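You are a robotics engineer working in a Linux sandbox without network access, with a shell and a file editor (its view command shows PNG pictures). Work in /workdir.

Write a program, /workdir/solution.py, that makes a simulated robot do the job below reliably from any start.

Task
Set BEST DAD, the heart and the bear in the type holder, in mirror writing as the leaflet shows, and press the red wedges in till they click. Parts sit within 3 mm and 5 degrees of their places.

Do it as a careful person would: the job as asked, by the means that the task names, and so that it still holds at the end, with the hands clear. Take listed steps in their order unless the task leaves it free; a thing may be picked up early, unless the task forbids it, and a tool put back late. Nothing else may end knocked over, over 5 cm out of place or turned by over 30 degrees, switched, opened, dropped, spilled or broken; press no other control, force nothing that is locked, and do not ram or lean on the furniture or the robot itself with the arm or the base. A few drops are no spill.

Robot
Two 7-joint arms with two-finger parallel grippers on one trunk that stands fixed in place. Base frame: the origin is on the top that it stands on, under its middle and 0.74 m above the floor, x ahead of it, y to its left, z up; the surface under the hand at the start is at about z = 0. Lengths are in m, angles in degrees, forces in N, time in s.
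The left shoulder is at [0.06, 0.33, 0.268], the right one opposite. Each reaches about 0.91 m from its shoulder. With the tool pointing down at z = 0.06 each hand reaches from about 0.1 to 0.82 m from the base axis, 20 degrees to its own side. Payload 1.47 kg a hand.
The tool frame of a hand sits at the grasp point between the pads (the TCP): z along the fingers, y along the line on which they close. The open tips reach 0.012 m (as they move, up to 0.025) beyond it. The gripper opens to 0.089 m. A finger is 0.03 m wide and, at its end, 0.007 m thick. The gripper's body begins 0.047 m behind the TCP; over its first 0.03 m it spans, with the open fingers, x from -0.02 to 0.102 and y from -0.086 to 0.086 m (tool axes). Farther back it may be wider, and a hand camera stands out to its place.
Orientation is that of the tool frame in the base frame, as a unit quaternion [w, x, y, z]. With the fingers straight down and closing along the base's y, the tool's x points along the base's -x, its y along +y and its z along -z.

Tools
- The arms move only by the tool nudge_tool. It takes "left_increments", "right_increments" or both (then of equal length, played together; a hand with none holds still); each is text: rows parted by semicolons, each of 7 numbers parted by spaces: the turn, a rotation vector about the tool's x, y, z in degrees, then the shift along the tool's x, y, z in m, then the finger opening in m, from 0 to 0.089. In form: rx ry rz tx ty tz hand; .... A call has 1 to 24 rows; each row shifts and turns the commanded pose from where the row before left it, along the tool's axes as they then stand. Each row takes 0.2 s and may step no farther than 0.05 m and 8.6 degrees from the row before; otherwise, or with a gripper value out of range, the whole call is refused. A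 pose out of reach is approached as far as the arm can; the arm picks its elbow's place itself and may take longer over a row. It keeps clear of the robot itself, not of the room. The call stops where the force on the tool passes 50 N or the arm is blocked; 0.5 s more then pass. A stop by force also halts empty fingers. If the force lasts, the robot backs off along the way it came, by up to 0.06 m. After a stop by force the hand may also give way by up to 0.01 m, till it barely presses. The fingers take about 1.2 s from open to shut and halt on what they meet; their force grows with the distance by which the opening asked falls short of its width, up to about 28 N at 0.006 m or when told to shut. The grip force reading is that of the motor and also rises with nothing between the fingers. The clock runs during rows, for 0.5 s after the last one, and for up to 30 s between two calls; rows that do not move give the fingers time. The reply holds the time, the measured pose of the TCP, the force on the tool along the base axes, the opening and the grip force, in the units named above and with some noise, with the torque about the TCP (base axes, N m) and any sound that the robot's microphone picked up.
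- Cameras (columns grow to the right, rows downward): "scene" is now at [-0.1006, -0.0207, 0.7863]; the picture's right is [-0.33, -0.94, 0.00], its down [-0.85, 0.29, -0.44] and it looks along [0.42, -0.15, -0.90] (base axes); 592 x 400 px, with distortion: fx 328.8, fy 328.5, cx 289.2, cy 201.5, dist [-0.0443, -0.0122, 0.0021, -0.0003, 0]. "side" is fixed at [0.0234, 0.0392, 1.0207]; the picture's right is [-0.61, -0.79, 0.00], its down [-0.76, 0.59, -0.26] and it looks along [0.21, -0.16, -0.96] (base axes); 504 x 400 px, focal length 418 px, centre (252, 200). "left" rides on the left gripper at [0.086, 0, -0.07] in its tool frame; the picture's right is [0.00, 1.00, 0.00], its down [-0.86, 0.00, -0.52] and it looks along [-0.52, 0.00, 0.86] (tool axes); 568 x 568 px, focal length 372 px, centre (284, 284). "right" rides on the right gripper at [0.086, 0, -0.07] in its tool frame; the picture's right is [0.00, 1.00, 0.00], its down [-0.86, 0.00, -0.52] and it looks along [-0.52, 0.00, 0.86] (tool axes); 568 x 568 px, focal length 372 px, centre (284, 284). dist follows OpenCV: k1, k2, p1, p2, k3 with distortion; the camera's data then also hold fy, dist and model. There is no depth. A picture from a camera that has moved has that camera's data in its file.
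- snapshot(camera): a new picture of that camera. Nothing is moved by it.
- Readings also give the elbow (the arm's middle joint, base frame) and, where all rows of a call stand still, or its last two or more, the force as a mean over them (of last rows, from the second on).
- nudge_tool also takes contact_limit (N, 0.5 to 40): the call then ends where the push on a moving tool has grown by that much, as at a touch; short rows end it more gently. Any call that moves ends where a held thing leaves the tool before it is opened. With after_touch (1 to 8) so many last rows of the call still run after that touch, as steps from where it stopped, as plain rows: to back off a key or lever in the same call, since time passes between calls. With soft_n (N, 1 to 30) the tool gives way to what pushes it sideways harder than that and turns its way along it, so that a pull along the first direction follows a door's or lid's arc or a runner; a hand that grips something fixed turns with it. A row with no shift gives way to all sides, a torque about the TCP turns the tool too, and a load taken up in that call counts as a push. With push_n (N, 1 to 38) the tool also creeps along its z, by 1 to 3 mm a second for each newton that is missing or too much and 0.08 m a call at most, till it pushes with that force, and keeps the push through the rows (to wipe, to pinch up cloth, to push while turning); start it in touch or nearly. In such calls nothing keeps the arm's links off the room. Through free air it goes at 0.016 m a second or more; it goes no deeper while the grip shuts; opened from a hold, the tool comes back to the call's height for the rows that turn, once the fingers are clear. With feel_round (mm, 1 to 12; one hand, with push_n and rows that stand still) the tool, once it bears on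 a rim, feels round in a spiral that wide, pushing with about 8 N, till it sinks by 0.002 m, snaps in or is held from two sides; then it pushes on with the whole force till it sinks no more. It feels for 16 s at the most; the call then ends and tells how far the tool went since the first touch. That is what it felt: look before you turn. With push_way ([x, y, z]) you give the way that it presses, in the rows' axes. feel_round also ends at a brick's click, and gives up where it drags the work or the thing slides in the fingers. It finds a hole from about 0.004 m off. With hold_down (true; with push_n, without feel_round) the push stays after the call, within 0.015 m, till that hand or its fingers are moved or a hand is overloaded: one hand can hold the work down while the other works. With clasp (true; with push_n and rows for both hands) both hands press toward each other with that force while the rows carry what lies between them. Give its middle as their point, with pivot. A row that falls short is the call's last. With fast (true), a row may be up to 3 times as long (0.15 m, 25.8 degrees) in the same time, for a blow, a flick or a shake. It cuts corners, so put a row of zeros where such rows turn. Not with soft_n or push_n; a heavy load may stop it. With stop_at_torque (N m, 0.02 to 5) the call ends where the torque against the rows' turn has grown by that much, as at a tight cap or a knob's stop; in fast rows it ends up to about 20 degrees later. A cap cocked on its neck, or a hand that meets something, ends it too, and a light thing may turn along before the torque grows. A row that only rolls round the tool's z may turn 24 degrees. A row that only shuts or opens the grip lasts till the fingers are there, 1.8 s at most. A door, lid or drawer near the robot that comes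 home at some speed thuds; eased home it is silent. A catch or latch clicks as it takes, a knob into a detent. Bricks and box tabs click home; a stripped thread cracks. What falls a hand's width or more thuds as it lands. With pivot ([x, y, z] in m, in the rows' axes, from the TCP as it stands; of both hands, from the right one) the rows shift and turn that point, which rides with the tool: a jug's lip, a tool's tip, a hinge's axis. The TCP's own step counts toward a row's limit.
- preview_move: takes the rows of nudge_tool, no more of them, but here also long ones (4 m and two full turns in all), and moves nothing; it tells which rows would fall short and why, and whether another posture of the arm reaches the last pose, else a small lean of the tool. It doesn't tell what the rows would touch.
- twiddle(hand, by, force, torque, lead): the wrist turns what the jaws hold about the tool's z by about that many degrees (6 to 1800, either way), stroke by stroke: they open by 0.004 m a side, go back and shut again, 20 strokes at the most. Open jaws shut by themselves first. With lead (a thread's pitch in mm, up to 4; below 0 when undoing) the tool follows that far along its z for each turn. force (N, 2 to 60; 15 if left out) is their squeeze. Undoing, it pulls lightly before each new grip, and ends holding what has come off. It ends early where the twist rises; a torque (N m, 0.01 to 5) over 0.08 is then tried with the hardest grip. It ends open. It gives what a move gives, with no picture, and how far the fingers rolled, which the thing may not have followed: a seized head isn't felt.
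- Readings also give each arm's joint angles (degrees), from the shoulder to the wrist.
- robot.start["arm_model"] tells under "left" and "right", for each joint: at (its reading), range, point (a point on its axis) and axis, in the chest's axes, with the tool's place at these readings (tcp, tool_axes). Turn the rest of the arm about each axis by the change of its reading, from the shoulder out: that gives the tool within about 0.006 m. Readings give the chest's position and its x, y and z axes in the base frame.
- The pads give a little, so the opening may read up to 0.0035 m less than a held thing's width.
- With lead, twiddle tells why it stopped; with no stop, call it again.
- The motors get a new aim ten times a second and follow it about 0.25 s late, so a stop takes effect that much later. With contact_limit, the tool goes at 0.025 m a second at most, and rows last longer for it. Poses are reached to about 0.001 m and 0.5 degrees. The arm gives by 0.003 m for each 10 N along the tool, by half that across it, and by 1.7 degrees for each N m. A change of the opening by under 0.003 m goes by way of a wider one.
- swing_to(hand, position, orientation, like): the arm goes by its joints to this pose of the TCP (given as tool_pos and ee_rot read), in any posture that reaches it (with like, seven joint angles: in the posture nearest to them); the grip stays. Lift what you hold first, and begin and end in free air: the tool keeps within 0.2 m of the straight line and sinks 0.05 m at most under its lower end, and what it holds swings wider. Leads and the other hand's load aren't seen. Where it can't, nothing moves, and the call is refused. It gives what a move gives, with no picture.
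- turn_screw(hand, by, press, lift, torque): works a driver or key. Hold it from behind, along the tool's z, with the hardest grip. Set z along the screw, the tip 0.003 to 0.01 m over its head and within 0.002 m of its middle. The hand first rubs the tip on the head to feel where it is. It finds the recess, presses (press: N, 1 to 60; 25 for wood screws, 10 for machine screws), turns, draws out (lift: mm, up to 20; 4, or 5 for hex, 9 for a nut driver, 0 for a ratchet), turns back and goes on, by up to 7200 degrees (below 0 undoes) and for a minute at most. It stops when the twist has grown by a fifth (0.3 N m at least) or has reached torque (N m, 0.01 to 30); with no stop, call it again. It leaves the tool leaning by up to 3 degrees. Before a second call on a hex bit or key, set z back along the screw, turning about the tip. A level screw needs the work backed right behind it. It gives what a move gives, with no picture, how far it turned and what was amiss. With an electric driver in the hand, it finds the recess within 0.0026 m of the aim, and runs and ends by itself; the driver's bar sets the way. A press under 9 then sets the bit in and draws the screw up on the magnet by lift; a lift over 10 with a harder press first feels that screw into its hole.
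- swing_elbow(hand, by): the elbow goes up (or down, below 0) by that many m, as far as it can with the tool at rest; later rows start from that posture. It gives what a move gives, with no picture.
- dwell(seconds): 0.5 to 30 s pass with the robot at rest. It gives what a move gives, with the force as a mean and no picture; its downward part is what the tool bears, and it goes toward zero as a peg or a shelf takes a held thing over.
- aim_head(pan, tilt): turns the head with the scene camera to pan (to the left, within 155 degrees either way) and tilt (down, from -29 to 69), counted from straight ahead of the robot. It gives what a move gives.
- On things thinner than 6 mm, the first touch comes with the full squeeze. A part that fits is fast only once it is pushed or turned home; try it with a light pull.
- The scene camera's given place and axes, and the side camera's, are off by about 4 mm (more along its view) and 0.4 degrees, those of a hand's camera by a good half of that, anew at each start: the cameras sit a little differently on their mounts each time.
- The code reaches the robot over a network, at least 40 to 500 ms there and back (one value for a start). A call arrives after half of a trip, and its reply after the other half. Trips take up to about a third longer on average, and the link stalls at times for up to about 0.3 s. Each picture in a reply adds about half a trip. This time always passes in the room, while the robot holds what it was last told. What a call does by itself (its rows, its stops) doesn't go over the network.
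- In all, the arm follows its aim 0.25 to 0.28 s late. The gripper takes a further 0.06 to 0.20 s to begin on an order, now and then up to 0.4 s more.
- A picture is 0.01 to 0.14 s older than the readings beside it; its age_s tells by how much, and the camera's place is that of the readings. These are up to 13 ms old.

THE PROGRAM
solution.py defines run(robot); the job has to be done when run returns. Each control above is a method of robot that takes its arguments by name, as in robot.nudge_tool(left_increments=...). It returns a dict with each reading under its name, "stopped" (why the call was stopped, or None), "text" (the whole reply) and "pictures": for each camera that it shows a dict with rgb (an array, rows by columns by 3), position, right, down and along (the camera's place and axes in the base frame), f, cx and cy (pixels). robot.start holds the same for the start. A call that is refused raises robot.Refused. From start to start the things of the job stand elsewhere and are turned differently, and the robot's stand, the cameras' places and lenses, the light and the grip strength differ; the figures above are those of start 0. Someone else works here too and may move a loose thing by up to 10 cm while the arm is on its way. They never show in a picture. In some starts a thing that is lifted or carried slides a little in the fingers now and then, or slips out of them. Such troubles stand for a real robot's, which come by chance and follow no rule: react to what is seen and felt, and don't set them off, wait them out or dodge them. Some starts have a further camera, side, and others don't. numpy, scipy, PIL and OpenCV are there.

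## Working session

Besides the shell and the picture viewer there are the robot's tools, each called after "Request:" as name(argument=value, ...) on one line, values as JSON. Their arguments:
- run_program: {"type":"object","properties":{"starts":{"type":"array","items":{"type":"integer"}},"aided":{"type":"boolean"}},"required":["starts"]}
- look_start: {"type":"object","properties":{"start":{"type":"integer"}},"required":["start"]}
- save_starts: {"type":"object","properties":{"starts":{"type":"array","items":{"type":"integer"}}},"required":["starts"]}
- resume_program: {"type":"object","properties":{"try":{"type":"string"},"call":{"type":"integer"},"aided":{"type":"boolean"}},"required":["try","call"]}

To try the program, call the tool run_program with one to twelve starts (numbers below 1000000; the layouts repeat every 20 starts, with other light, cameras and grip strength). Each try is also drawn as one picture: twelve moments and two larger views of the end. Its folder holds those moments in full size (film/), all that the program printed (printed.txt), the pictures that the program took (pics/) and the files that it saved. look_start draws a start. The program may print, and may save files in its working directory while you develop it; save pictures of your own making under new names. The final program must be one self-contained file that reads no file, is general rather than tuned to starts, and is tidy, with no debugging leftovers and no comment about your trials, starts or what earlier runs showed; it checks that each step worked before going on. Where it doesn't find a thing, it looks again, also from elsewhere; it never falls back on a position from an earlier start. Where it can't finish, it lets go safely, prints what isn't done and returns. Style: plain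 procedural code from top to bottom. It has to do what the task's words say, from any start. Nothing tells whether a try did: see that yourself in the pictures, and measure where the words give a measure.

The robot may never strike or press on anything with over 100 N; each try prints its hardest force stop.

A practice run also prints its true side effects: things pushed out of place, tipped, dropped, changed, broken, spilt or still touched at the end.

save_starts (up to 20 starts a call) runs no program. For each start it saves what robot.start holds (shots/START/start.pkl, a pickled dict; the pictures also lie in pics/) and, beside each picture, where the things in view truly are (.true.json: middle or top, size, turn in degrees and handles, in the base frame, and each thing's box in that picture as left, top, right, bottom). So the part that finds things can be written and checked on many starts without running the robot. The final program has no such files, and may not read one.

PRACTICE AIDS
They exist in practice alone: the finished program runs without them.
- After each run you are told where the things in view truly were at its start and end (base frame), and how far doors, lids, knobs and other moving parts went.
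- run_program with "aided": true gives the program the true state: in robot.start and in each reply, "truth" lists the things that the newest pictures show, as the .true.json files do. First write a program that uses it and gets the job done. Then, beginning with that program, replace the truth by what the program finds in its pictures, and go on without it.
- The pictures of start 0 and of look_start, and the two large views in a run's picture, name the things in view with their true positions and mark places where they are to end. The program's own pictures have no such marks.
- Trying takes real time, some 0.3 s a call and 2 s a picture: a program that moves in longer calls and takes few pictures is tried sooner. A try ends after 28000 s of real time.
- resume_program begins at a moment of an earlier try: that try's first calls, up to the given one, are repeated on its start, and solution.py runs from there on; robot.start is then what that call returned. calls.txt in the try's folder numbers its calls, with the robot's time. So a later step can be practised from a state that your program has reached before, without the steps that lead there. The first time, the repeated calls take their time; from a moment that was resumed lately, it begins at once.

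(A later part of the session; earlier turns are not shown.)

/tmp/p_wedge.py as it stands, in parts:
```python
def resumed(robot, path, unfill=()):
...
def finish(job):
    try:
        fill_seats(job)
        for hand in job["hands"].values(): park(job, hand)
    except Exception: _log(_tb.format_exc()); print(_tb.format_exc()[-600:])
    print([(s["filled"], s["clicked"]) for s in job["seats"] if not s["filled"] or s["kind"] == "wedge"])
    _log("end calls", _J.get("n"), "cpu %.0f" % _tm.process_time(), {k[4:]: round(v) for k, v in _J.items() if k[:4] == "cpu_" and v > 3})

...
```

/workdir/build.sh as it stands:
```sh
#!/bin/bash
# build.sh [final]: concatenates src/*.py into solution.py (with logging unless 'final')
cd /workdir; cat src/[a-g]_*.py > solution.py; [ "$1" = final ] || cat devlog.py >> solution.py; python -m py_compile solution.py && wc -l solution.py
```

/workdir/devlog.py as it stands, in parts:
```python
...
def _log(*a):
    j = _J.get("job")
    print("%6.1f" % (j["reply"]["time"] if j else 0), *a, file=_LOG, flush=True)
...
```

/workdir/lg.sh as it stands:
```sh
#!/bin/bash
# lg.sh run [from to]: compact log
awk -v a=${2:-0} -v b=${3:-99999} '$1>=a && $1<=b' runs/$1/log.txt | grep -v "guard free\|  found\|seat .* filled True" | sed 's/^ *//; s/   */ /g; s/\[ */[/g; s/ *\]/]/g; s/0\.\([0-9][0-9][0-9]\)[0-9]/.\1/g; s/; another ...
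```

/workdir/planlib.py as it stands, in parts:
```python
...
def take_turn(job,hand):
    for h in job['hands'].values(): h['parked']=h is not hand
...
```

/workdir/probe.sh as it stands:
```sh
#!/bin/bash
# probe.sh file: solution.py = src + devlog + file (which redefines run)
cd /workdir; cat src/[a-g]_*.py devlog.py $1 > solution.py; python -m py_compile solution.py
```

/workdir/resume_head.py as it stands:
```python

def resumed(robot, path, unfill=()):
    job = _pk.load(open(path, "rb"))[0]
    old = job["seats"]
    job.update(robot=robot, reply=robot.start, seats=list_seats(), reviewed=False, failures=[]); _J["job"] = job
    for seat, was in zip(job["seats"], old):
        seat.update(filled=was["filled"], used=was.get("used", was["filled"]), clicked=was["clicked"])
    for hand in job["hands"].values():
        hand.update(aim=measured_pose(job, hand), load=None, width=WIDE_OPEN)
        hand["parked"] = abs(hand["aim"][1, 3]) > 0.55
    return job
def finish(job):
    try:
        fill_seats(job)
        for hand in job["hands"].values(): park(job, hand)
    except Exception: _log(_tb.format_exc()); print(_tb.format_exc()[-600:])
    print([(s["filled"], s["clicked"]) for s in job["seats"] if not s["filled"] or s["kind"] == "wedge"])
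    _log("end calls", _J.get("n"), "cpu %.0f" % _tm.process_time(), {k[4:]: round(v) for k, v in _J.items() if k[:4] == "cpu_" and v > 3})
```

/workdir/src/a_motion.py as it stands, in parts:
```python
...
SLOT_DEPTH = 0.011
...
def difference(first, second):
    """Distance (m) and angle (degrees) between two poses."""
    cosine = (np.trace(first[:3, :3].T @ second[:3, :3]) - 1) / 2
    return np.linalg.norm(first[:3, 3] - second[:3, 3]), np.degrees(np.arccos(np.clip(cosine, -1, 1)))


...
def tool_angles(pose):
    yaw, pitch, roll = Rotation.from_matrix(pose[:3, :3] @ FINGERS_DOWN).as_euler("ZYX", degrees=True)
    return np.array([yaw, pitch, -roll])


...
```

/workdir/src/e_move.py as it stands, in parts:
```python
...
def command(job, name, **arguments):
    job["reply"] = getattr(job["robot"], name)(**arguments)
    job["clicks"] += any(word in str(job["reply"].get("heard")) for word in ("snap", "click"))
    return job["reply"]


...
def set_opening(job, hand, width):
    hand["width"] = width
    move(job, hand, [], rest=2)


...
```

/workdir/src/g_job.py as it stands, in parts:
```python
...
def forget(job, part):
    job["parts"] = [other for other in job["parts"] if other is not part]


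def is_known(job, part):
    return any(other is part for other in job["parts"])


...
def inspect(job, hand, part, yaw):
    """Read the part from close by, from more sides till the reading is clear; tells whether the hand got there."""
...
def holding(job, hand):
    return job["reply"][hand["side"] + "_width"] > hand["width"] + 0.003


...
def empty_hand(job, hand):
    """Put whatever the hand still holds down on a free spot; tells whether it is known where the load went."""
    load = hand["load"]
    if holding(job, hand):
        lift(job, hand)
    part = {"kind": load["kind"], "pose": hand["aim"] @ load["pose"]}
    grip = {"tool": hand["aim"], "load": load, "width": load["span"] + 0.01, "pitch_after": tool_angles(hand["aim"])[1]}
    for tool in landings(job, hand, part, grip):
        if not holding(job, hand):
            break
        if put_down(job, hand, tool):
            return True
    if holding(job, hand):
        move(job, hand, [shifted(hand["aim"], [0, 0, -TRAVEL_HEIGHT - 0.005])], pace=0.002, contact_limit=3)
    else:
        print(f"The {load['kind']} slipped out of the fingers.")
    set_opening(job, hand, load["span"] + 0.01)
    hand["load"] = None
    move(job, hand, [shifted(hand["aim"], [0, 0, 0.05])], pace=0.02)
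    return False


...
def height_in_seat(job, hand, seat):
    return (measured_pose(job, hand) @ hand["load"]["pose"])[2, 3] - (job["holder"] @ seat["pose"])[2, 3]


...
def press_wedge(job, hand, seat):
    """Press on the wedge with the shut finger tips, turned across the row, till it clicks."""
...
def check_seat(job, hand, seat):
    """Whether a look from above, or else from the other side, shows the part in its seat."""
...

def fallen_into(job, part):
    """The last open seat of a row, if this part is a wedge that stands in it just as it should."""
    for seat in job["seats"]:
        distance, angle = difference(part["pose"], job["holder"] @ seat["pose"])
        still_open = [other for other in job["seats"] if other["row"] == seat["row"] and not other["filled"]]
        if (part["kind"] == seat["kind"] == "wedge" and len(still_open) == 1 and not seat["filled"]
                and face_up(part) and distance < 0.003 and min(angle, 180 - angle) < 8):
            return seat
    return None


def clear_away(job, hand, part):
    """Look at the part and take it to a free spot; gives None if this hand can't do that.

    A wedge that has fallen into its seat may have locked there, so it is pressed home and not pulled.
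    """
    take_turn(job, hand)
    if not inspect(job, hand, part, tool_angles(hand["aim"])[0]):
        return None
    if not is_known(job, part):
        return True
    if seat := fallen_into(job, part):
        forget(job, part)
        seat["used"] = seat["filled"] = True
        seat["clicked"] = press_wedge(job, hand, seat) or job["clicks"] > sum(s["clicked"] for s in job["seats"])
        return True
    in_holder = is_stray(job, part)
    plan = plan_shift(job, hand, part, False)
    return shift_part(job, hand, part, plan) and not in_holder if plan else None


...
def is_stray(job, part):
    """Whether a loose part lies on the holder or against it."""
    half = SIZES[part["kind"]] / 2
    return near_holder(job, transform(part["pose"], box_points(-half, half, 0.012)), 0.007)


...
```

View /workdir/runs/033_start110/film.png

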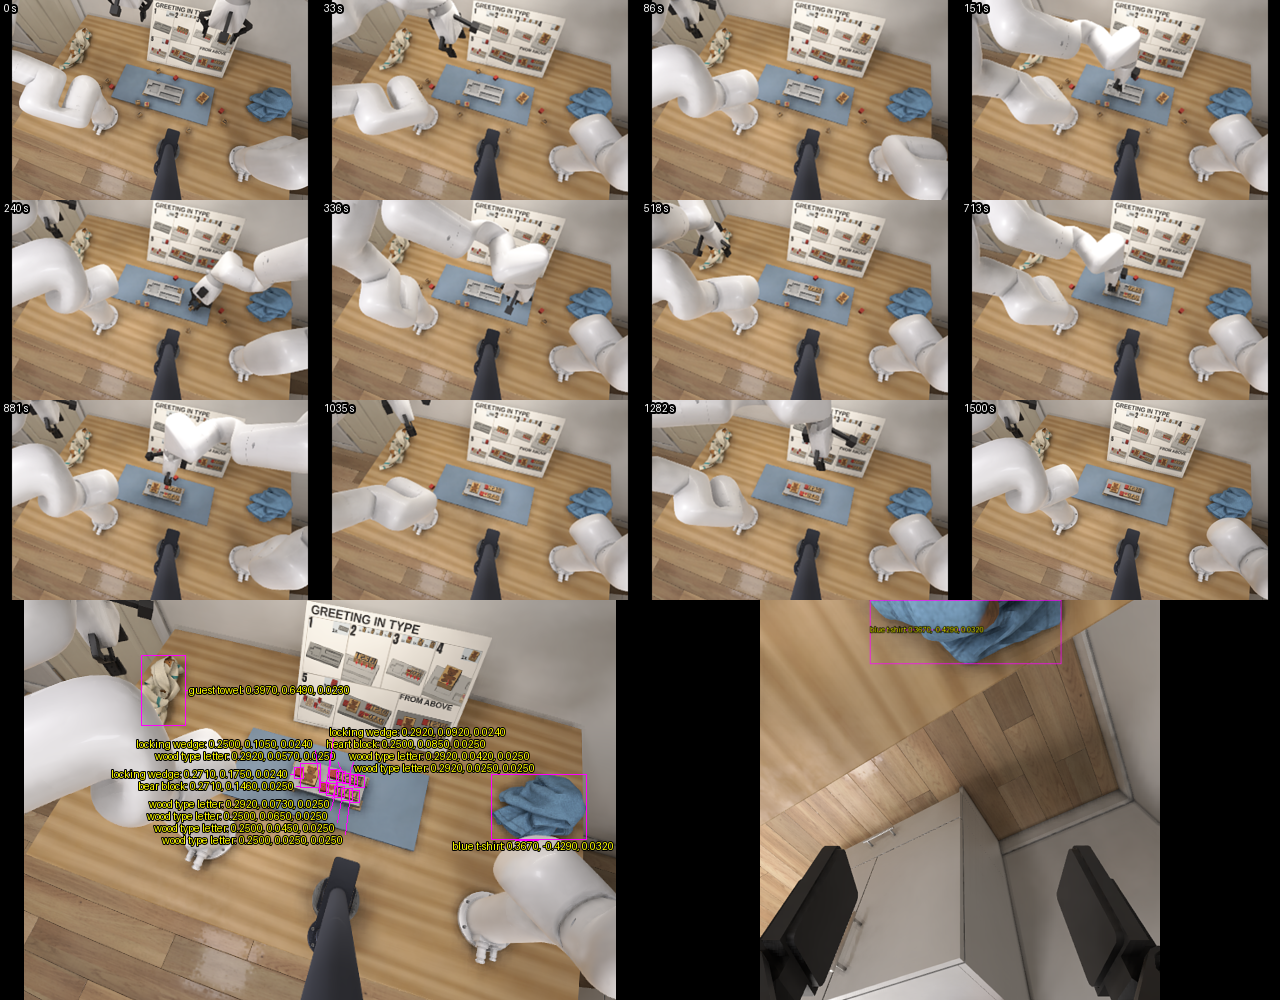

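```bash
cd /workdir && cat ed.py && python - <<'EOF'
p='src/g_job.py'
s=open(p).read()
old='''        if not holding(job, hand):
            return False
        if height_in_seat(job, hand, seat) < 0.005 or job["clicks"] > clicks:
            return True
        if height_in_seat(job, hand, seat) > SLOT_DEPTH + 0.005:
'''
new='''        if job["clicks"] > clicks or holding(job, hand) and height_in_seat(job, hand, seat) < 0.005:
            return True
        if not holding(job, hand):
            return False
        if height_in_seat(job, hand, seat) > SLOT_DEPTH + 0.005:
'''
assert s.count(old)==1; s=s.replace(old,new)
a=s.index('def fallen_into(job, part):'); b=s.index('    in_holder = is_stray(job, part)')
new='''def press_if_fallen_in(job, hand, part):
    """A wedge that has fallen into the last open seat of a row is pressed home there; tells whether that was so."""
    for seat in job["seats"]:
        still_open = [other for other in job["seats"] if other["row"] == seat["row"] and not other["filled"]]
        if (part["kind"] == seat["kind"] == "wedge" and len(still_open) == 1 and not seat["filled"]
                and difference(part["pose"], job["holder"] @ seat["pose"])[0] < 0.012 and check_seat(job, hand, seat)):
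            if press_wedge(job, hand, seat) or job["clicks"] > sum(other["clicked"] for other in job["seats"]):
                forget(job, part)
                seat.update(used=True, filled=True, clicked=True)
                return True
    return False


def clear_away(job, hand, part):
    """Look at the part and take it to a free spot; gives None if this hand can't do that."""
    take_turn(job, hand)
    if press_if_fallen_in(job, hand, part):
        return True
    if not inspect(job, hand, part, tool_angles(hand["aim"])[0]):
        return None
    if not is_known(job, part):
        return True
'''
s=s[:a]+new+s[b:]
open(p,'w').write(s)
EOF
awk 'length>120{print FILENAME": "FNR}' src/*.py
cat resume_head.py > /tmp/p_wedge.py && cat >> /tmp/p_wedge.py <<'EOF'

_approach, _measure = approach, measure_hold
_drops = {"rows": set()}
def _drop(job, hand):
    w = hand["width"]
    _log("PROBE drop at", round(hand["aim"][2, 3], 4))
    set_opening(job, hand, 0.034)
    command(job, "dwell", seconds=0.5)
    set_opening(job, hand, w)
def approach(job, hand, pose, gap, tolerance):
    load = hand["load"]
    row = sum(s["filled"] for s in job["seats"])
    if load and load["kind"] == "wedge" and tolerance == 0.0004 and holding(job, hand) and row not in _drops["rows"]:
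        _drops["rows"].add(row)
        _approach(job, hand, pose, gap + (0.0 if row == 9 else 0.012), tolerance)
        _drop(job, hand)
        if row > 9:
            _drops["abort"] = True
            return False
        return True
    return _approach(job, hand, pose, gap, tolerance)
def run(robot):
    job = resumed(robot, "/workdir/runs/032_start110/s047.pkl")
    job["reviewed"] = True
    finish(job)
EOF
./probe.sh /tmp/p_wedge.py
```

```text
def edit(p, pairs):
    s=open(p).read()
    for a,b in pairs:
        assert s.count(a)==1,(p,a,s.count(a))
        s=s.replace(a,b)
    open(p,'w').write(s)
def block(p,start,end,new):
    s=open(p).read(); a=s.index(start); b=s.index(end,a) if end else len(s)
    open(p,'w').write(s[:a]+new+s[b:])
```

Request:
resume_program(try="032_start110", call=475, aided=true)

```text
start 110: the program ran to its end; ended at 1303 s after 344 calls; force stops 0; side effects: none; picture: runs/034_start110/film.png
truly, at the start (base frame, m): wood type letter middle [0.374, 0.16, 0.02], turned 43.0 degrees; wood type letter middle [0.12, 0.173, 0.011], turned 58.0 degrees; wood type letter middle [0.116, -0.066, 0.011], turned -100.0 degrees; wood type letter middle [0.172, 0.201, 0.02], turned 21.0 degrees; wood type letter middle [0.242, 0.395, 0.011], turned 65.0 degrees; wood type letter middle [0.198, 0.422, 0.011], turned 34.0 degrees; wood type letter middle [0.205, -0.217, 0.011], turned 161.0 degrees; heart block middle [0.175, 0.156, 0.02], turned -164.0 degrees; bear block middle [0.29, -0.093, 0.02], turned -116.0 degrees; locking wedge middle [0.363, 0.063, 0.019], turned 62.0 degrees; locking wedge middle [0.258, -0.196, 0.01], turned 65.0 degrees; locking wedge middle [0.218, 0.363, 0.009], turned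 103.0 degrees; type leaflet middle [0.536, 0.04, 0.133], turned -88.0 degrees; type holder middle [0.27, 0.1, 0.017], turned -90.0 degrees; setting board middle [0.27, 0.1, 0.008], turned -90.0 degrees
truly, at the end (base frame, m): wood type letter middle [0.291, 0.024, 0.025], turned -90.0 degrees; wood type letter middle [0.291, 0.041, 0.025], turned -90.0 degrees; wood type letter middle [0.291, 0.056, 0.025], turned -90.0 degrees; wood type letter middle [0.291, 0.072, 0.025], turned -90.0 degrees; wood type letter middle [0.249, 0.064, 0.025], turned -90.0 degrees; wood type letter middle [0.249, 0.044, 0.025], turned -89.0 degrees; wood type letter middle [0.25, 0.024, 0.025], turned -90.0 degrees; heart block middle [0.249, 0.084, 0.025], turned -90.0 degrees; bear block middle [0.27, 0.145, 0.025], turned -90.0 degrees; locking wedge middle [0.249, 0.104, 0.024], turned -90.0 degrees; locking wedge middle [0.291, 0.091, 0.024], turned -90.0 degrees; locking wedge middle [0.27, 0.175, 0.024], turned -90.0 degrees; blue t-shirt middle [0.367, -0.429, 0.032], its own corners (two of the hem, then the upper outer ends) [[0.446, -0.425, 0.001], [0.374, -0.433, 0.001], [0.318, -0.331, 0.001], [0.422, -0.506, 0.001]], the middle of its top edge [0.283, -0.407, 0.005], 21% lying open; guest towel middle [0.397, 0.649, 0.023], its own corners [[0.522, 0.678, 0.001], [0.409, 0.69, 0.004], [0.251, 0.706, 0.003], [0.384, 0.606, 0.017]], 18% lying open
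The wedge slipped out of the fingers.
A part lies loose on or against the holder; it is seen to first.
The wedge slipped out of the fingers.
A part lies loose on or against the holder; it is seen to first.
[(True, True), (True, True), (True, True)]
```

```bash
cd /workdir && ./lg.sh 034_start110 | cut -c1-170 | head -70
```

```text
760.3 advance wedge left wedge +z0 (.259 -.195 .009) yaw 65.9 sc 106 sh 0.51 lead 37
768.3 read pic 1 1 wedge +z0 (.258 -.196 .009) yaw 65.9 sc 68 sh 0.61 lead 21
780.1 pick True (.254 -.204 .038 | -114 -0 0) open 0.034 w .021 in hand [8.5 -0. 28.3]
786.9 hold True pic 2 [0.7 0.5 -0.][0. 0. 0.1] free [0. 0.4 -0.8][0.3 1.2 0.4] holder [-0.1 0.2] -89.49 sh [0.73 0.75 0.83]
799.6 PROBE drop at .065
805.6 ! nudge_tool left heard snap | guard w .013 F [0.4, 0.1, 0.5] 
805.6 guard STOP off [0.6 0.3 10.9] F [0.4, 0.1, 0.5] w .013 
805.6 lowered True height 7.9
808.2 advance wedge left wedge -z0 (.363 .063 .018) yaw 62.3 sc 112 sh 0.70 lead 17
810.9 read pic 3 1 wedge +z0 (.363 .063 .018) yaw 63.4 sc 88 sh 0.69 lead 33
825.3 pick True (.362 .062 .050 | 63 28 0) open 0.034 w .021 in hand [-16.4 0. 27.9]
837.6 hold True pic 4 [-0.5 -0.2 -0.][-0. -0. -0.] free [-0.3 -0.2 -0.6][-0.1 0.2 -0.] holder [-0.2 0.] -89.79 sh [0.64 0.64 0.85]
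849.0 PROBE drop at 0.081
853.0 lowered False height 25.2
853.0 # empty_hand
856.2 seat wedge filled False clicked False
856.2 advance -> False
856.2 # look_again
882.5 sits D True pic 8 [1.1 0.4 0.2][-0. 0. 0.2] 0.67
882.5 review 4 BESTDADhbw.. [0.27 .100]
922.1 clear_away right wedge +z0 (.249 .105 .023) yaw 89.0 sc 75 sh 0.51 lead 43
939.1 # press_wedge
947.6 ! nudge_tool right heard snap | guard w 0.0 F [-0.4, 0.1, 0.3] 
947.6 guard STOP off [-0.7 -0.7 3.9] F [-0.4, 0.1, 0.3] w 0.0 
949.0 clear -> True
949.0 advance wedge left wedge +x0 (.216 .362 .008) yaw -46.3 sc 100 sh 0.70 lead 15
969.0 read pic 16 1 wedge -x0 (.217 .362 .008) yaw -170.6 sc 68 sh 0.61 lead 10
972.4 read pic 17 2 wedge +x0 (.217 .363 .008) yaw -149.5 sc 145 sh 0.62 lead 33
990.9 pick True (.222 .381 .032 | -106 -30 -0) open 0.034 w .022 in hand [-4.4 -0. 29.6]
1008.4 guard STOP off [0.4 0.2 6.4] F [-0.1, 0.5, 1.3] w .022 
1011.3 put_down (.370 .409 .028 | 104 60 0) wedge +z0 (.376 .385 .010) yaw 104.2 sc 0 sh 0.00 lead 0
1011.3 advance wedge left wedge +z0 (.376 .385 .010) yaw 104.2 sc 0 sh 0.00 lead 0
1020.3 read pic 18 1 wedge +z0 (.376 .386 .009) yaw 104.0 sc 77 sh 0.67 lead 25
1031.8 pick True (.374 .394 .038 | 104 -0 -0) open 0.034 w .022 in hand [8.5 0. 28.3]
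1034.8 hold True pic 19 [0.7 0.2 -0.][0. 0. 0.1] free [-0. 0.5 -0.8][-0.5 0.5 -0.2] holder [1.1 -0.2] -89.57 sh [0.72 0.74 0.84]
1046.2 settle True [0.6 0.2] -> 0.4 calls 3
1046.2 PROBE drop at 0.077
1050.2 lowered False height 24.8
1050.2 # empty_hand
1053.6 seat wedge filled False clicked False
1053.6 advance -> False
1053.6 # look_again
1072.0 review 4 BESTDADhbww. [0.27 .100]
1111.4 clear_away right wedge +z0 (.259 .180 .019) yaw 89.8 sc 53 sh 0.39 lead 50
1129.3 read pic 30 1 wedge +y0 (.267 .174 .020) yaw -179.7 sc 31 sh 0.45 lead 8
1129.3 read pic 30 1 S +x0 (.269 .174 .016) yaw 30.0 sc 4 sh 0.30 lead 0
1136.6 read pic 31 2 wedge -y0 (.267 .174 .019) yaw 0.7 sc 48 sh 0.47 lead 1
1136.6 read pic 31 2 wedge -y0 (.271 .174 .019) yaw 1.5 sc 46 sh 0.46 lead 1
1136.6 askew pic 31 2 [0.259 0.181 0.019] wedge +z19 (.268 .174 .029) yaw 89.0 sc 63 sh 0.63 lead 29
1169.2 pick True (.267 .188 .054 | 90 0 -0) open 0.033 LOOSE w 0.024 in hand [14. -1.3 25.3]
1176.9 guard STOP off [0.2 -0.3 6.5] F [-0.3, 0.1, 0.0] w 0.024 
1179.9 put_down (.266 -.061 .047 | 90 0 -0) wedge +z19 (.266 -.076 .022) yaw 89.0 sc 0 sh 0.00 lead 0
1179.9 clear -> False
1179.9 # look_again
1202.1 review 4 BESTDADhbww. [.270 0.1]
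1242.0 advance wedge left wedge +z0 (.271 -.077 .018) yaw 91.2 sc 116 sh 0.62 lead 74
1256.1 read pic 42 1 wedge +z0 (.270 -.076 .018) yaw 90.2 sc 80 sh 0.68 lead 29
1270.4 pick True (.270 -.068 .046 | 90 -0 -0) open 0.034 w .022 in hand [8.5 0. 28.3]
1273.5 hold True pic 43 [0.1 0.3 -0.][0. -0. 0.2] free [-0.5 0.5 -0.8][-0.5 -0.2 -0.1] holder [0.5 -0.2] -89.65 sh [0.73 0.75 0.83]
1287.7 settle True [0.7 0.2] -> 1.8 calls 3
1290.8 ! nudge_tool left heard snap | guard w .022 F [0.2, 0.0, 0.0] 
1290.8 guard STOP off [-0.5 -0.1 3.1] F [0.2, 0.0, 0.0] w .022 
1290.8 lowered True height 0.1
1302.6 end calls 217 cpu 55 {'fit_pose': 5, 'read_part': 32, 'advance': 7, 'find_parts': 26, 'look_again': 29, 'clear_away': 17, 'plan_shift': 4, 'read_askew': 5}
```

```bash
cd /workdir && cat src/c_vision.py src/d_search.py src/f_plan.py | head -420
```

```text
# ---------------------------------------------------------------- matching edge models to pictures

SURVEY_SLACK = [0.005, 0.005, 0.002, 0.003, 0.003, 0.03]
HOLDER_SLACK = [0.005, 0.005, 0.00005, 0.002, 0.002, 0.03]
RESTING_SLACK = [0.002, 0.002, 0.0003, 0.004, 0.004, 0.1]
LEANING_SLACK = [0.002, 0.002, 0.002, 0.08, 0.08, 0.1]
MOUNT_SLACK = [0.003, 0.003, 0.005, 0.005, 0.005, 0.005]
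LONG_REACHES = (0.008, 0.006, 0.004, 0.003, 0.002, 0.001, 0.0007, 0.0005, 0.0005)


def gradients(rgb):
    """Gradients of each colour with the slow shading taken out, relative to the local brightness."""
    image = rgb.astype(np.float32)
    sharp = cv2.GaussianBlur(image, (0, 0), 0.7) - 0.8 * cv2.GaussianBlur(image, (0, 0), 3.0)
    level = cv2.GaussianBlur(image.mean(2), (0, 0), 5.0)[..., None] + 15
    return [cv2.Sobel(sharp, cv2.CV_32F, dx, 1 - dx, scale=1 / 8) / level for dx in (1, 0)]


def make_view(picture, mount_error, width):
    """A hand camera's picture with its corrected pose, its sharp gradients and a mask of what the hand hides."""
    u, _, vt = np.linalg.svd(np.array([picture["right"], picture["down"], picture["along"]]).T)
    told = make_pose(picture["position"], u @ vt)
    view = {"told": told, "camera": nudged(told, mount_error), "rgb": picture["rgb"], "f": picture["f"],
            "centre": np.array([picture["cx"], picture["cy"]]) - 0.5, "tool": told @ inverse(CAMERA_MOUNT)}
    view["gx"], view["gy"] = gradients(picture["rgb"])
    hidden = np.zeros(picture["rgb"].shape[:2], np.uint8)
    hidden[-38:] = 1
    for low, high in finger_boxes(width):
        high = np.maximum(high, [0, -1, -0.04])
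        corners = box_points(np.maximum(low, [-1, -1, -0.05]), high, 1.0)
        pixels = project(view, transform(view["tool"], corners))
        cv2.fillConvexPoly(hidden, cv2.convexHull(np.round(pixels).astype(np.int32)), 1)
    view["open"] = view["free"] = cv2.erode(1 - hidden, np.ones((7, 7), np.uint8), borderValue=0)
    return view


def project(view, points):
    seen = (points - view["camera"][:3, 3]) @ view["camera"][:3, :3]
    return seen[..., :2] / np.maximum(seen[..., 2:], 0.005) * view["f"] + view["centre"]


def sample(image, pixels):
    grid = pixels.astype(np.float32).reshape(len(pixels), -1, 2)
    values = cv2.remap(image, grid, None, cv2.INTER_LINEAR, borderMode=cv2.BORDER_REPLICATE)
    return values.reshape(pixels.shape[:-1] + image.shape[2:])


def seen_edges(view, model, poses):
    """Model points as the view shows them at one or many poses: points, pixels, normals and weights."""
    axes, place = poses[..., :3, :3], poses[..., None, :3, 3]
    back = np.swapaxes(axes, -1, -2)
    sight = (view["camera"][:3, 3] - place) @ axes - model["points"]
    distance = np.linalg.norm(sight, axis=-1)
    face, side = ((sight * model[key]).sum(-1) / distance for key in ("face", "side"))
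    points = model["points"] - ((side > 0) * model["relief"])[..., None] * model["face"]
    placed = points @ back + place
    pixels = project(view, placed)
    along = project(view, placed + 1e-4 * model["along"] @ back) - pixels
    length = np.linalg.norm(along, axis=-1) + 1e-9
    normals = np.stack([-along[..., 1], along[..., 0]], -1) / length[..., None]
    facing = np.where(model["printed"], (face - 0.15) / 0.3, (np.maximum(face, side) - 0.02) / 0.1)
    column, row = (np.clip(np.round(pixels[..., k]), 0, view["free"].shape[1 - k] - 1).astype(int) for k in (0, 1))
    weights = np.clip(facing, 0, 1) * np.minimum(length * distance / view["f"] / 1e-4, 1) * view["free"][row, column]
    return points, pixels, normals, weights * model["weight"]


def edge_strength(gx, gy, normals, dark_inside):
    """How much the gradients look like an edge with these normals; printed edges must darken inwards."""
    across = gx * normals[..., :1] + gy * normals[..., 1:]
    lengthwise = gy * normals[..., :1] - gx * normals[..., 1:]
    plain = np.sqrt((across ** 2).sum(-1))
    strength = np.where(dark_inside, 1.7 * across[..., 1], plain)
    return np.maximum(strength - np.sqrt((lengthwise ** 2).sum(-1)), 0), plain


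def evidence(strength, dark_inside):
    return strength / (strength + np.where(dark_inside, 0.08, 0.025))


def find_edges(view, model, pose, reach):
    """Search along each seen model point's normal, up to reach (m), for the likeliest edge in the picture."""
    points, pixels, normals, weights = seen_edges(view, model, pose)
    use = weights > 0.05
    if not use.any():
        return None
    points, pixels, normals, weights = points[use], pixels[use], normals[use], weights[use]
    dark_inside = model["dark_inside"][use, None]
    span = max(reach * view["f"] / np.linalg.norm(pose[:3, 3] - view["camera"][:3, 3]), 1.0)
    steps = np.arange(-np.ceil(span) - 1, np.ceil(span) + 1.1, 0.5)
    line = pixels[:, None] + steps[:, None] * normals[:, None]
    strength, plain = edge_strength(sample(view["gx"], line), sample(view["gy"], line), normals[:, None], dark_inside)
    before, here, after = plain[:, :-4], plain[:, 2:-2], plain[:, 4:]
    peak = (here >= plain[:, 1:-3]) & (here > plain[:, 3:-1])
    offsets = steps[2:-2] + np.clip(0.5 * (after - before) / np.maximum(2 * here - before - after, 1e-6), -0.5, 0.5)
    merit = peak * evidence(strength[:, 2:-2], dark_inside) * np.exp(-0.5 * (offsets / span) ** 2)
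    best = (np.arange(len(points)), merit.argmax(1))
    return {"points": points, "normals": normals, "pixels": pixels + offsets[best][:, None] * normals,
            "merit": merit[best], "weights": weights, "span": span}


def match_score(views, model, pose):
    """Edge length that the pictures bear out beyond chance, and the share of the model's edges that they bear out."""
    found = [edges for view in views if (edges := find_edges(view, model, pose, 0.0005))]
    length = sum(edges["weights"].sum() for edges in found)
    borne = sum(edges["weights"] @ edges["merit"] for edges in found)
    return borne - CHANCE * length, borne / max(length, 20.0)


def fit_pose(views, model, pose, slack, frame=np.eye(3), mount_slack=None, reaches=(0.0016, 0.001, 0.0007, 0.0005)):
    """Move the model onto the pictures' edges.

    slack says how far the pose may be off along and about the axes of frame (m, rad). With mount_slack the error of
    the camera's mount is fitted too, and the views are corrected by it. Returns the pose and that error.
    """
    scale = np.concatenate([slack, [] if mount_slack is None else mount_slack])

    def apply(values):
        step = values * scale
        axes = Rotation.from_rotvec(frame @ step[3:6]).as_matrix() @ pose[:3, :3]
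        if mount_slack is not None:
            for view in views:
                view["camera"] = nudged(view["told"], step[6:])
        return make_pose(pose[:3, 3] + frame @ step[:3], axes)

    def misses(values, found):
        moved = apply(values)
        return np.concatenate([((project(view, transform(moved, edges["points"])) - edges["pixels"])
                                * edges["normals"]).sum(1) / edges["span"] for view, edges in found])

    values = np.zeros(len(scale))
    for reach in reaches:
        moved = apply(values)
        found = [(view, edges) for view in views if (edges := find_edges(view, model, moved, reach))]
        if not found:
            break
        trust = np.concatenate([edges["weights"] * edges["merit"] for _, edges in found])
        miss = misses(values, found)
        slopes = np.stack([misses(values + 1e-3 * unit, found) - miss for unit in np.eye(len(scale))], 1) / 1e-3
        step = np.zeros(len(scale))
        for _ in range(4):
            weighted = slopes.T * (trust / (0.25 + (miss + slopes @ step) ** 2))
            step = -np.linalg.solve(weighted @ slopes + np.eye(len(scale)), weighted @ miss + values)
        values = values + step
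    return apply(values), (values * scale)[6:]


# ---------------------------------------------------------------- finding things

LEVEL = np.cos(np.radians(27))


def top_view(view, middle, half, step):
    """The view redrawn as if taken straight down, with one pixel for each step at the height of middle."""
    counts = np.round(np.broadcast_to(half, 2) / step).astype(int)
    x, y = np.meshgrid(np.arange(-counts[0], counts[0] + 1), np.arange(counts[1], -counts[1] - 1, -1))
    ground = middle + step * np.stack([x, y, 0 * x], -1)
    pixels = project(view, ground)
    eye = view["camera"][:3, 3]
    top = {"camera": make_pose(eye, np.diag([1.0, -1.0, -1.0])), "f": (eye[2] - middle[2]) / step, "ground": ground,
           "centre": counts + (eye - middle)[:2] * [1, -1] / step, "rgb": sample(view["rgb"], pixels),
           "free": cv2.erode(sample(view["free"], pixels), np.ones((3, 3), np.uint8))}
    top["gx"], top["gy"] = (gradient * top["free"][..., None] for gradient in gradients(top["rgb"]))
    return top


def edge_maps(top):
    """Evidence for plain and for printed edges of 16 directions, at half the resolution."""
    maps = []
    for dark_inside in (False, True):
        for angle in np.arange(8 + 8 * dark_inside) * np.pi / 8:
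            strength, _ = edge_strength(top["gx"], top["gy"], np.float32([np.cos(angle), np.sin(angle)]), dark_inside)
            merit = cv2.dilate(np.float32(evidence(strength, dark_inside)), np.ones((3, 3)))
            maps.append(((merit - 1.3 * CHANCE) * top["free"])[::2, ::2])
    return np.array(maps, np.float32)


def slide_models(views, guesses, middle, reach, step):
    """Slide each guess, a model with many poses, level over the pictures; gives the best scores and their poses."""
    shifts = int(round(reach / step))
    window = 2 * shifts + 1
    totals = [np.zeros((len(poses), window ** 2), np.float32) for _, poses in guesses]
    for view in views:
        top = top_view(view, middle, step * (shifts + round(0.046 / step)), step / 2)
        maps = sliding_window_view(edge_maps(top), (window, window), (1, 2))
        top["free"] = np.ones_like(top["free"])
        for total, (model, poses) in zip(totals, guesses):
            _, pixels, normals, weights = seen_edges(top, model, poses)
            use = weights.max(0) > 0
            direction = np.round(np.arctan2(normals[:, use, 1], normals[:, use, 0]) * 8 / np.pi).astype(int)
            layer = np.where(model["dark_inside"][use], 8 + direction % 16, direction % 8)
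            cells = np.clip(np.round(pixels[:, use] / 2).astype(int) - shifts, 0, maps.shape[1] - 1)
            patches = maps[layer, cells[..., 1], cells[..., 0]].reshape(len(poses), use.sum(), -1)
            total += (np.float32(weights[:, None, use]) @ patches)[:, 0]
    results = []
    for total, (_, poses) in zip(totals, guesses):
        row, column = np.divmod(total.argmax(1), window)
        moved = poses.copy()
        moved[:, 0, 3] += (column - shifts) * step
        moved[:, 1, 3] -= (row - shifts) * step
        results.append((total.max(1), moved))
    return results


def half_height(kind, axes):
    """How far a part with these axes reaches below its middle."""
    return np.abs(axes[2]) @ SIZES[kind] / 2 + (RELIEF if axes[2, 2] < -0.9 else 0.0)


def supports(job, place):
    """Planes on which a part near this place may rest: the table, the board, the board's rim or the holder."""
    local = transform(inverse(job["board"]), [*place[:2], 0])[:2]
    beyond = np.abs(local) - BOARD_SIZE[:2] / 2
    heights = [0.0] * int(beyond.max() > -0.005) + [BOARD_SIZE[2]] * int(beyond.max() < 0.015)
    if (np.abs(local) < HOLDER_SIZE[:2] / 2 + 0.005).all():
        heights += [HOLDER_TOP + lift for lift in (-SLOT_DEPTH, 0.0, 0.0118)]
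    planes = [make_pose([*place[:2], height]) for height in heights]
    if -0.01 < beyond.max() < 0.04:
        axis = beyond.argmax()
        outward = job["board"][:3, axis] * np.sign(local[axis])
        for slope in np.radians([12, 24]):
            axes = Rotation.from_rotvec(np.cross([0, 0, slope], outward)).as_matrix()
            planes.append(make_pose([*place[:2], BOARD_SIZE[2] - beyond.max() * np.tan(slope)], axes))
    return planes


def warmth(rgb):
    """Above 0.15 or so for wood and red, about 0 for paper and metal, below 0 for blue."""
    return (rgb[..., 0].astype(np.float32) - rgb[..., 2]) / (rgb.sum(-1, dtype=np.float32) + 9)


def colours_of(views, kind, pose):
    points = transform(pose, box_points(-0.38 * SIZES[kind], 0.38 * SIZES[kind], 0.005))
    pixels = [project(view, points)[None] for view in views]
    return np.vstack([sample(view["rgb"], at)[sample(view["free"], at) > 0] for view, at in zip(views, pixels)])


def wooden_share(views, kind, pose):
    colours = colours_of(views, kind, pose)
    return (warmth(colours) > 0.1).sum() / max(len(colours), 1)


def colour_fits(views, kind, pose):
    """A wedge is red all over; the other parts are mostly wood."""
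    red, green, blue = colours_of(views, kind, pose).T.astype(float)
    all_red = ((red > 1.6 * green) & (red - green > 3 * (green - blue))).sum() > 0.7 * len(red)
    return all_red == (kind == "wedge") and wooden_share(views, kind, pose) > 0.4


def face_up(part):
    return part["pose"][2, 2] > LEVEL


def askew(part):
    return np.abs(part["pose"][2, :3]).max() <= LEVEL


def near_holder(job, points, margin):
    return box_distance(points, job["holder"], HOLDER_SIZE * [1, 1, 10]) < margin


def better(first, second):
    return max(filter(None, [first, second]), key=lambda reading: reading["score"], default=None)


def clear(reading):
    return reading is not None and reading["share"] > 0.5


def same_reading(first, second):
    """Whether two readings agree: on where the face points and, if it points up, on what it shows and which way."""
    axes = first["pose"][:3, :3].T @ second["pose"][:3, :3]
    along = abs(axes[0, 0]) if first["kind"] == "wedge" else axes[0, 0]
    return axes[2, 2] > 0.8 and (not face_up(first) or first["kind"] == second["kind"] and along > 0.8)


def resting_poses(kind, axes, foot):
    """Poses of a part with each of these axes, standing on the height of foot and right over it."""
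    poses = np.tile(np.eye(4), (len(axes), 1, 1))
    poses[:, :3, :3], poses[:, :3, 3] = axes, foot
    poses[:, 2, 3] += [half_height(kind, turned) for turned in axes]
    return poses


def best_reading(views, peaks, tries):
    """Fit the likeliest guesses (score, kind, whether it leans, pose); gives the best with its lead over any other."""
    readings = []
    for _, kind, leaning, pose in sorted(peaks, key=lambda peak: -peak[0]):
        if not colour_fits(views, kind, pose):
            continue
        pose, _ = fit_pose(views, FINE_MODELS[kind], pose, LEANING_SLACK if leaning else RESTING_SLACK)
        score, share = match_score(views, FINE_MODELS[kind], pose)
        readings.append({"kind": kind, "pose": pose, "score": score * (0.85 if leaning else 1), "share": share})
        if len(readings) == tries:
            break
    if not readings:
        return None
    best = max(readings, key=lambda reading: reading["score"])
    best["lead"] = best["score"] - max([0] + [other["score"] for other in readings if not same_reading(best, other)])
    return best


def read_part(job, views, place, reach, step, tries):
    """What part rests on one of its sides within reach of the place, and how."""
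    yaws = turn("z", np.arange(0, 360, 6 if step < 0.0015 else 10)[:, None])
    guesses, labels = [], []
    for plane in supports(job, place):
        leaning = plane[2, 2] < 0.999
        for kind, model in COARSE_MODELS.items():
            for rest in RESTS[:1 if leaning else None]:
                poses = np.tile(np.eye(4), (len(yaws), 1, 1))
                poses[:, :3, :3] = plane[:3, :3] @ yaws @ rest
                poses[:, :3, 3] = plane[:3, 3] + [0, 0, half_height(kind, rest) / plane[2, 2]]
                guesses.append((model, poses))
                labels.append((kind, leaning))
    peaks = []
    for label, (scores, poses) in zip(labels, slide_models(views, guesses, np.array([*place[:2], 0.02]), reach, step)):
        tops = np.flatnonzero((scores >= np.roll(scores, 1)) & (scores > np.roll(scores, -1)))
        tops = tops[tops < len(yaws) // 2] if label[0] == "wedge" and poses[0, 2, 2] ** 2 > 0.999 else tops
        peaks += [(scores[index], *label, poses[index]) for index in tops]
    return best_reading(views, peaks, tries)


def read_askew(job, views, place, others):
    """The same for a part that lies anyhow, even on top of others: first a plain block is found, then its face."""
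    whole = [{**view, "free": view["open"]} for view in views]
    heights = [plane[2, 3] for plane in supports(job, place) if plane[2, 2] > 0.999]
    feet = np.arange(min(heights), max(heights) + 0.001, 0.003)
    middle, blocks = np.array([*place[:2], np.mean(feet) + 0.012]), []
    for kind, model in PLAIN_MODELS.items():
        guesses = [(model, resting_poses(kind, ANY_TURNS, [*place[:2], foot])) for foot in feet]
        scores, poses = map(np.concatenate, zip(*slide_models(whole, guesses, middle, 0.016, 0.002)))
        likely = (pose for pose in poses[np.argsort(-scores)[:1500]] if wooden_share(whole, kind, pose) > 0.6
                  and not any(overlap({"kind": kind, "pose": pose}, other) for other in others))
        fits = [fit_pose(whole, model, pose, LEANING_SLACK, reaches=LONG_REACHES[3:])[0] for pose in islice(likely, 25)]
        blocks += sorted(fits, key=lambda pose: -match_score(views, model, pose)[0])[:3]
    if not blocks:
        return None
    poses = np.array([block @ make_pose([0, 0, 0], axes) for block in blocks for axes in SQUARE_TURNS])
    results = slide_models(whole, [(model, poses) for model in COARSE_MODELS.values()], middle, 0.002, 0.001)
    return best_reading(views, [(score, kind, True, pose) for kind, result in zip(COARSE_MODELS, results)
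                                for score, pose in zip(*result)], 40)


def find_patch(mask, ground, size, margin):
    """The level pose of the rectangle, about square to the robot, that the mask fills best and overlaps least."""
    step, centre = ground[0, 1, 0] - ground[0, 0, 0], (mask.shape[1] // 2, mask.shape[0] // 2)
    inner, outer = (tuple(2 * np.round((size[::-1] / 2 + rim) / step).astype(int) + 1) for rim in (0, margin))
    best = (-np.inf, None)
    for yaw in np.arange(-20, 20.1, 0.5):
        matrix = cv2.getRotationMatrix2D(centre, -yaw, 1)
        turned = cv2.warpAffine(np.float32(mask), matrix, mask.shape[::-1])
        inside, around = (cv2.boxFilter(turned, -1, box, normalize=False, borderType=cv2.BORDER_CONSTANT)
                          for box in (inner, outer))
        _, merit, _, pixel = cv2.minMaxLoc(2 * inside - around)
        if merit > best[0]:
            column, row = cv2.invertAffineTransform(matrix) @ [*pixel, 1]
            best = (merit, make_pose(ground[0, 0] + [column * step, -row * step, 0], turn("z", yaw - 90)))
    return best[1]


def find_furnishings(job, views):
    """Find the blue board and the foot of the white leaflet behind it."""
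    tops = [top_view(view, np.array([0.3, 0, 0.005]), [0.34, 0.6], 0.002) for view in views]
    ground, seen = tops[0]["ground"], sum(top["free"] for top in tops)
    colour = sum(warmth(top["rgb"]) * top["free"] for top in tops) / np.maximum(seen, 1)
    board = find_patch((seen > 0) & (colour < 0.02), ground, BOARD_SIZE[:2], 0.02)
    board, _ = fit_pose(views, BOARD_MODEL, board, SURVEY_SLACK, reaches=LONG_REACHES)
    job["board"] = levelled(board, BOARD_SIZE[2] / 2)
    behind = transform(inverse(job["board"]), ground)[..., 1] > BOARD_SIZE[1] / 2 + 0.008
    paper = behind & (seen > 0) & (colour < 0.55 * np.median(colour[seen > 0]))
    foot = find_patch(paper & (np.cumsum(paper, 1) <= 10), ground, np.array([LEAFLET_SIZE[0], 0.02]), 0.02)
    job["leaflet"] = nudged(foot, [0, -0.01, -0.005, 0, 0, 0])


def find_holder(job, views, guess, slack, mount_slack=None):
    """Fit the holder to one camera's views from starts round the guess; gives the mount's error, or None if unsure."""
    def fit(shift):
        start = shifted(levelled(guess, HOLDER_TOP), [*shift, 0])
        holder, mount = fit_pose(views, HOLDER_MODEL, start, slack, mount_slack=mount_slack, reaches=LONG_REACHES)
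        return match_score(views, HOLDER_MODEL, holder)[1], holder, mount

    share, holder, mount = max(map(fit, product((0, -0.007, 0.007), repeat=2)), key=lambda result: result[0])
    if share < 0.6:
        return None
    job["holder"] = levelled(holder, HOLDER_TOP)
    return mount


def corner_places(job, views):
    """Places on the free table where the pictures show corners, as any block makes them; the clearest come first."""
    corners = []
    for view in views:
        top = top_view(view, np.array([0.3, view["camera"][1, 3], 0.02]), [0.34, 0.42], 0.001)
        products = (top["gx"] * top["gx"], top["gx"] * top["gy"], top["gy"] * top["gy"])
        xx, xy, yy = (cv2.GaussianBlur(product.sum(2), (0, 0), 9) for product in products)
        least = np.sqrt(np.maximum((xx + yy) / 2 - np.hypot((xx - yy) / 2, xy), 0))
        warm = cv2.blur(np.float32(warmth(top["rgb"]) > 0.12) * top["free"], (21, 21)) > 0.25
        peaks = (least == cv2.dilate(least, np.ones((15, 15)))) & (least > 0.02) & warm
        corners += zip(least[peaks], top["ground"][peaks])
    places = []
    for _, place in sorted(corners, key=lambda corner: -corner[0]):
        in_reach = abs(transform(inverse(job["board"]), place)[0]) < 0.48 and 0 < place[0] < 0.6
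        new = all(np.linalg.norm(place - other) > 0.012 for other in places)
        if in_reach and new and room_clearance(job, place[None]) > 0.005:
            places.append(place)
    return places


def shows(view, place, radius):
    """Whether the view shows all round this place."""
    ring = place + radius * np.array([[0, 0, 0], [1, 0, 0], [-1, 0, 0], [0, 1, 0], [0, -1, 0]])
    return sample(view["open"], project(view, ring)[None]).all()


def without(view, parts):
    """The view with these parts masked out."""
    free = view["free"].copy()
    for part in parts:
```

```bash
cd /workdir && rm -rf bak/src_035 && cp -r src bak/src_035 && ./build.sh final && cp solution.py bak/solution_035.py && grep -nE "open\(|pickle|truth|_log|import|print\(|#" solution.py | grep -v "^.*# ------" ; python -m pyflakes solution.py 2>/dev/null; awk 'length>120' solution.py | wc -l
```

```text
1749 solution.py
6:from functools import lru_cache
7:from itertools import chain, dropwhile, islice, product
9:import cv2
10:import numpy as np
11:from numpy.lib.stride_tricks import sliding_window_view
12:from scipy.spatial.transform import Rotation
735:CEILING = 0.29  # the highest TCP at which the wrist stays well under the wall shelf
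988:POCKETS = [(-0.001, 0.085, 0.021, ["B", "E", "S", "T", "wedge"]),  # left end, right end, middle line and parts
992:WIDEST_GAP = 0.003  # between a part and its right-hand neighbour while it is lowered
1463:        print(f"The {load['kind']} slipped out of the fingers.")
1591:MOST_EFFORT = 90  # steps without a further seat filled; a look round counts as two
1690:        print("A part lies loose on or against the holder; it is seen to first.")
1739:        print("Stopped:", trouble)
1746:        print("The hands aren't parked:", trouble)
1749:    print("Not done: " + ", ".join(undone) if undone else "All parts are set and the three wedges have clicked.")
0
```

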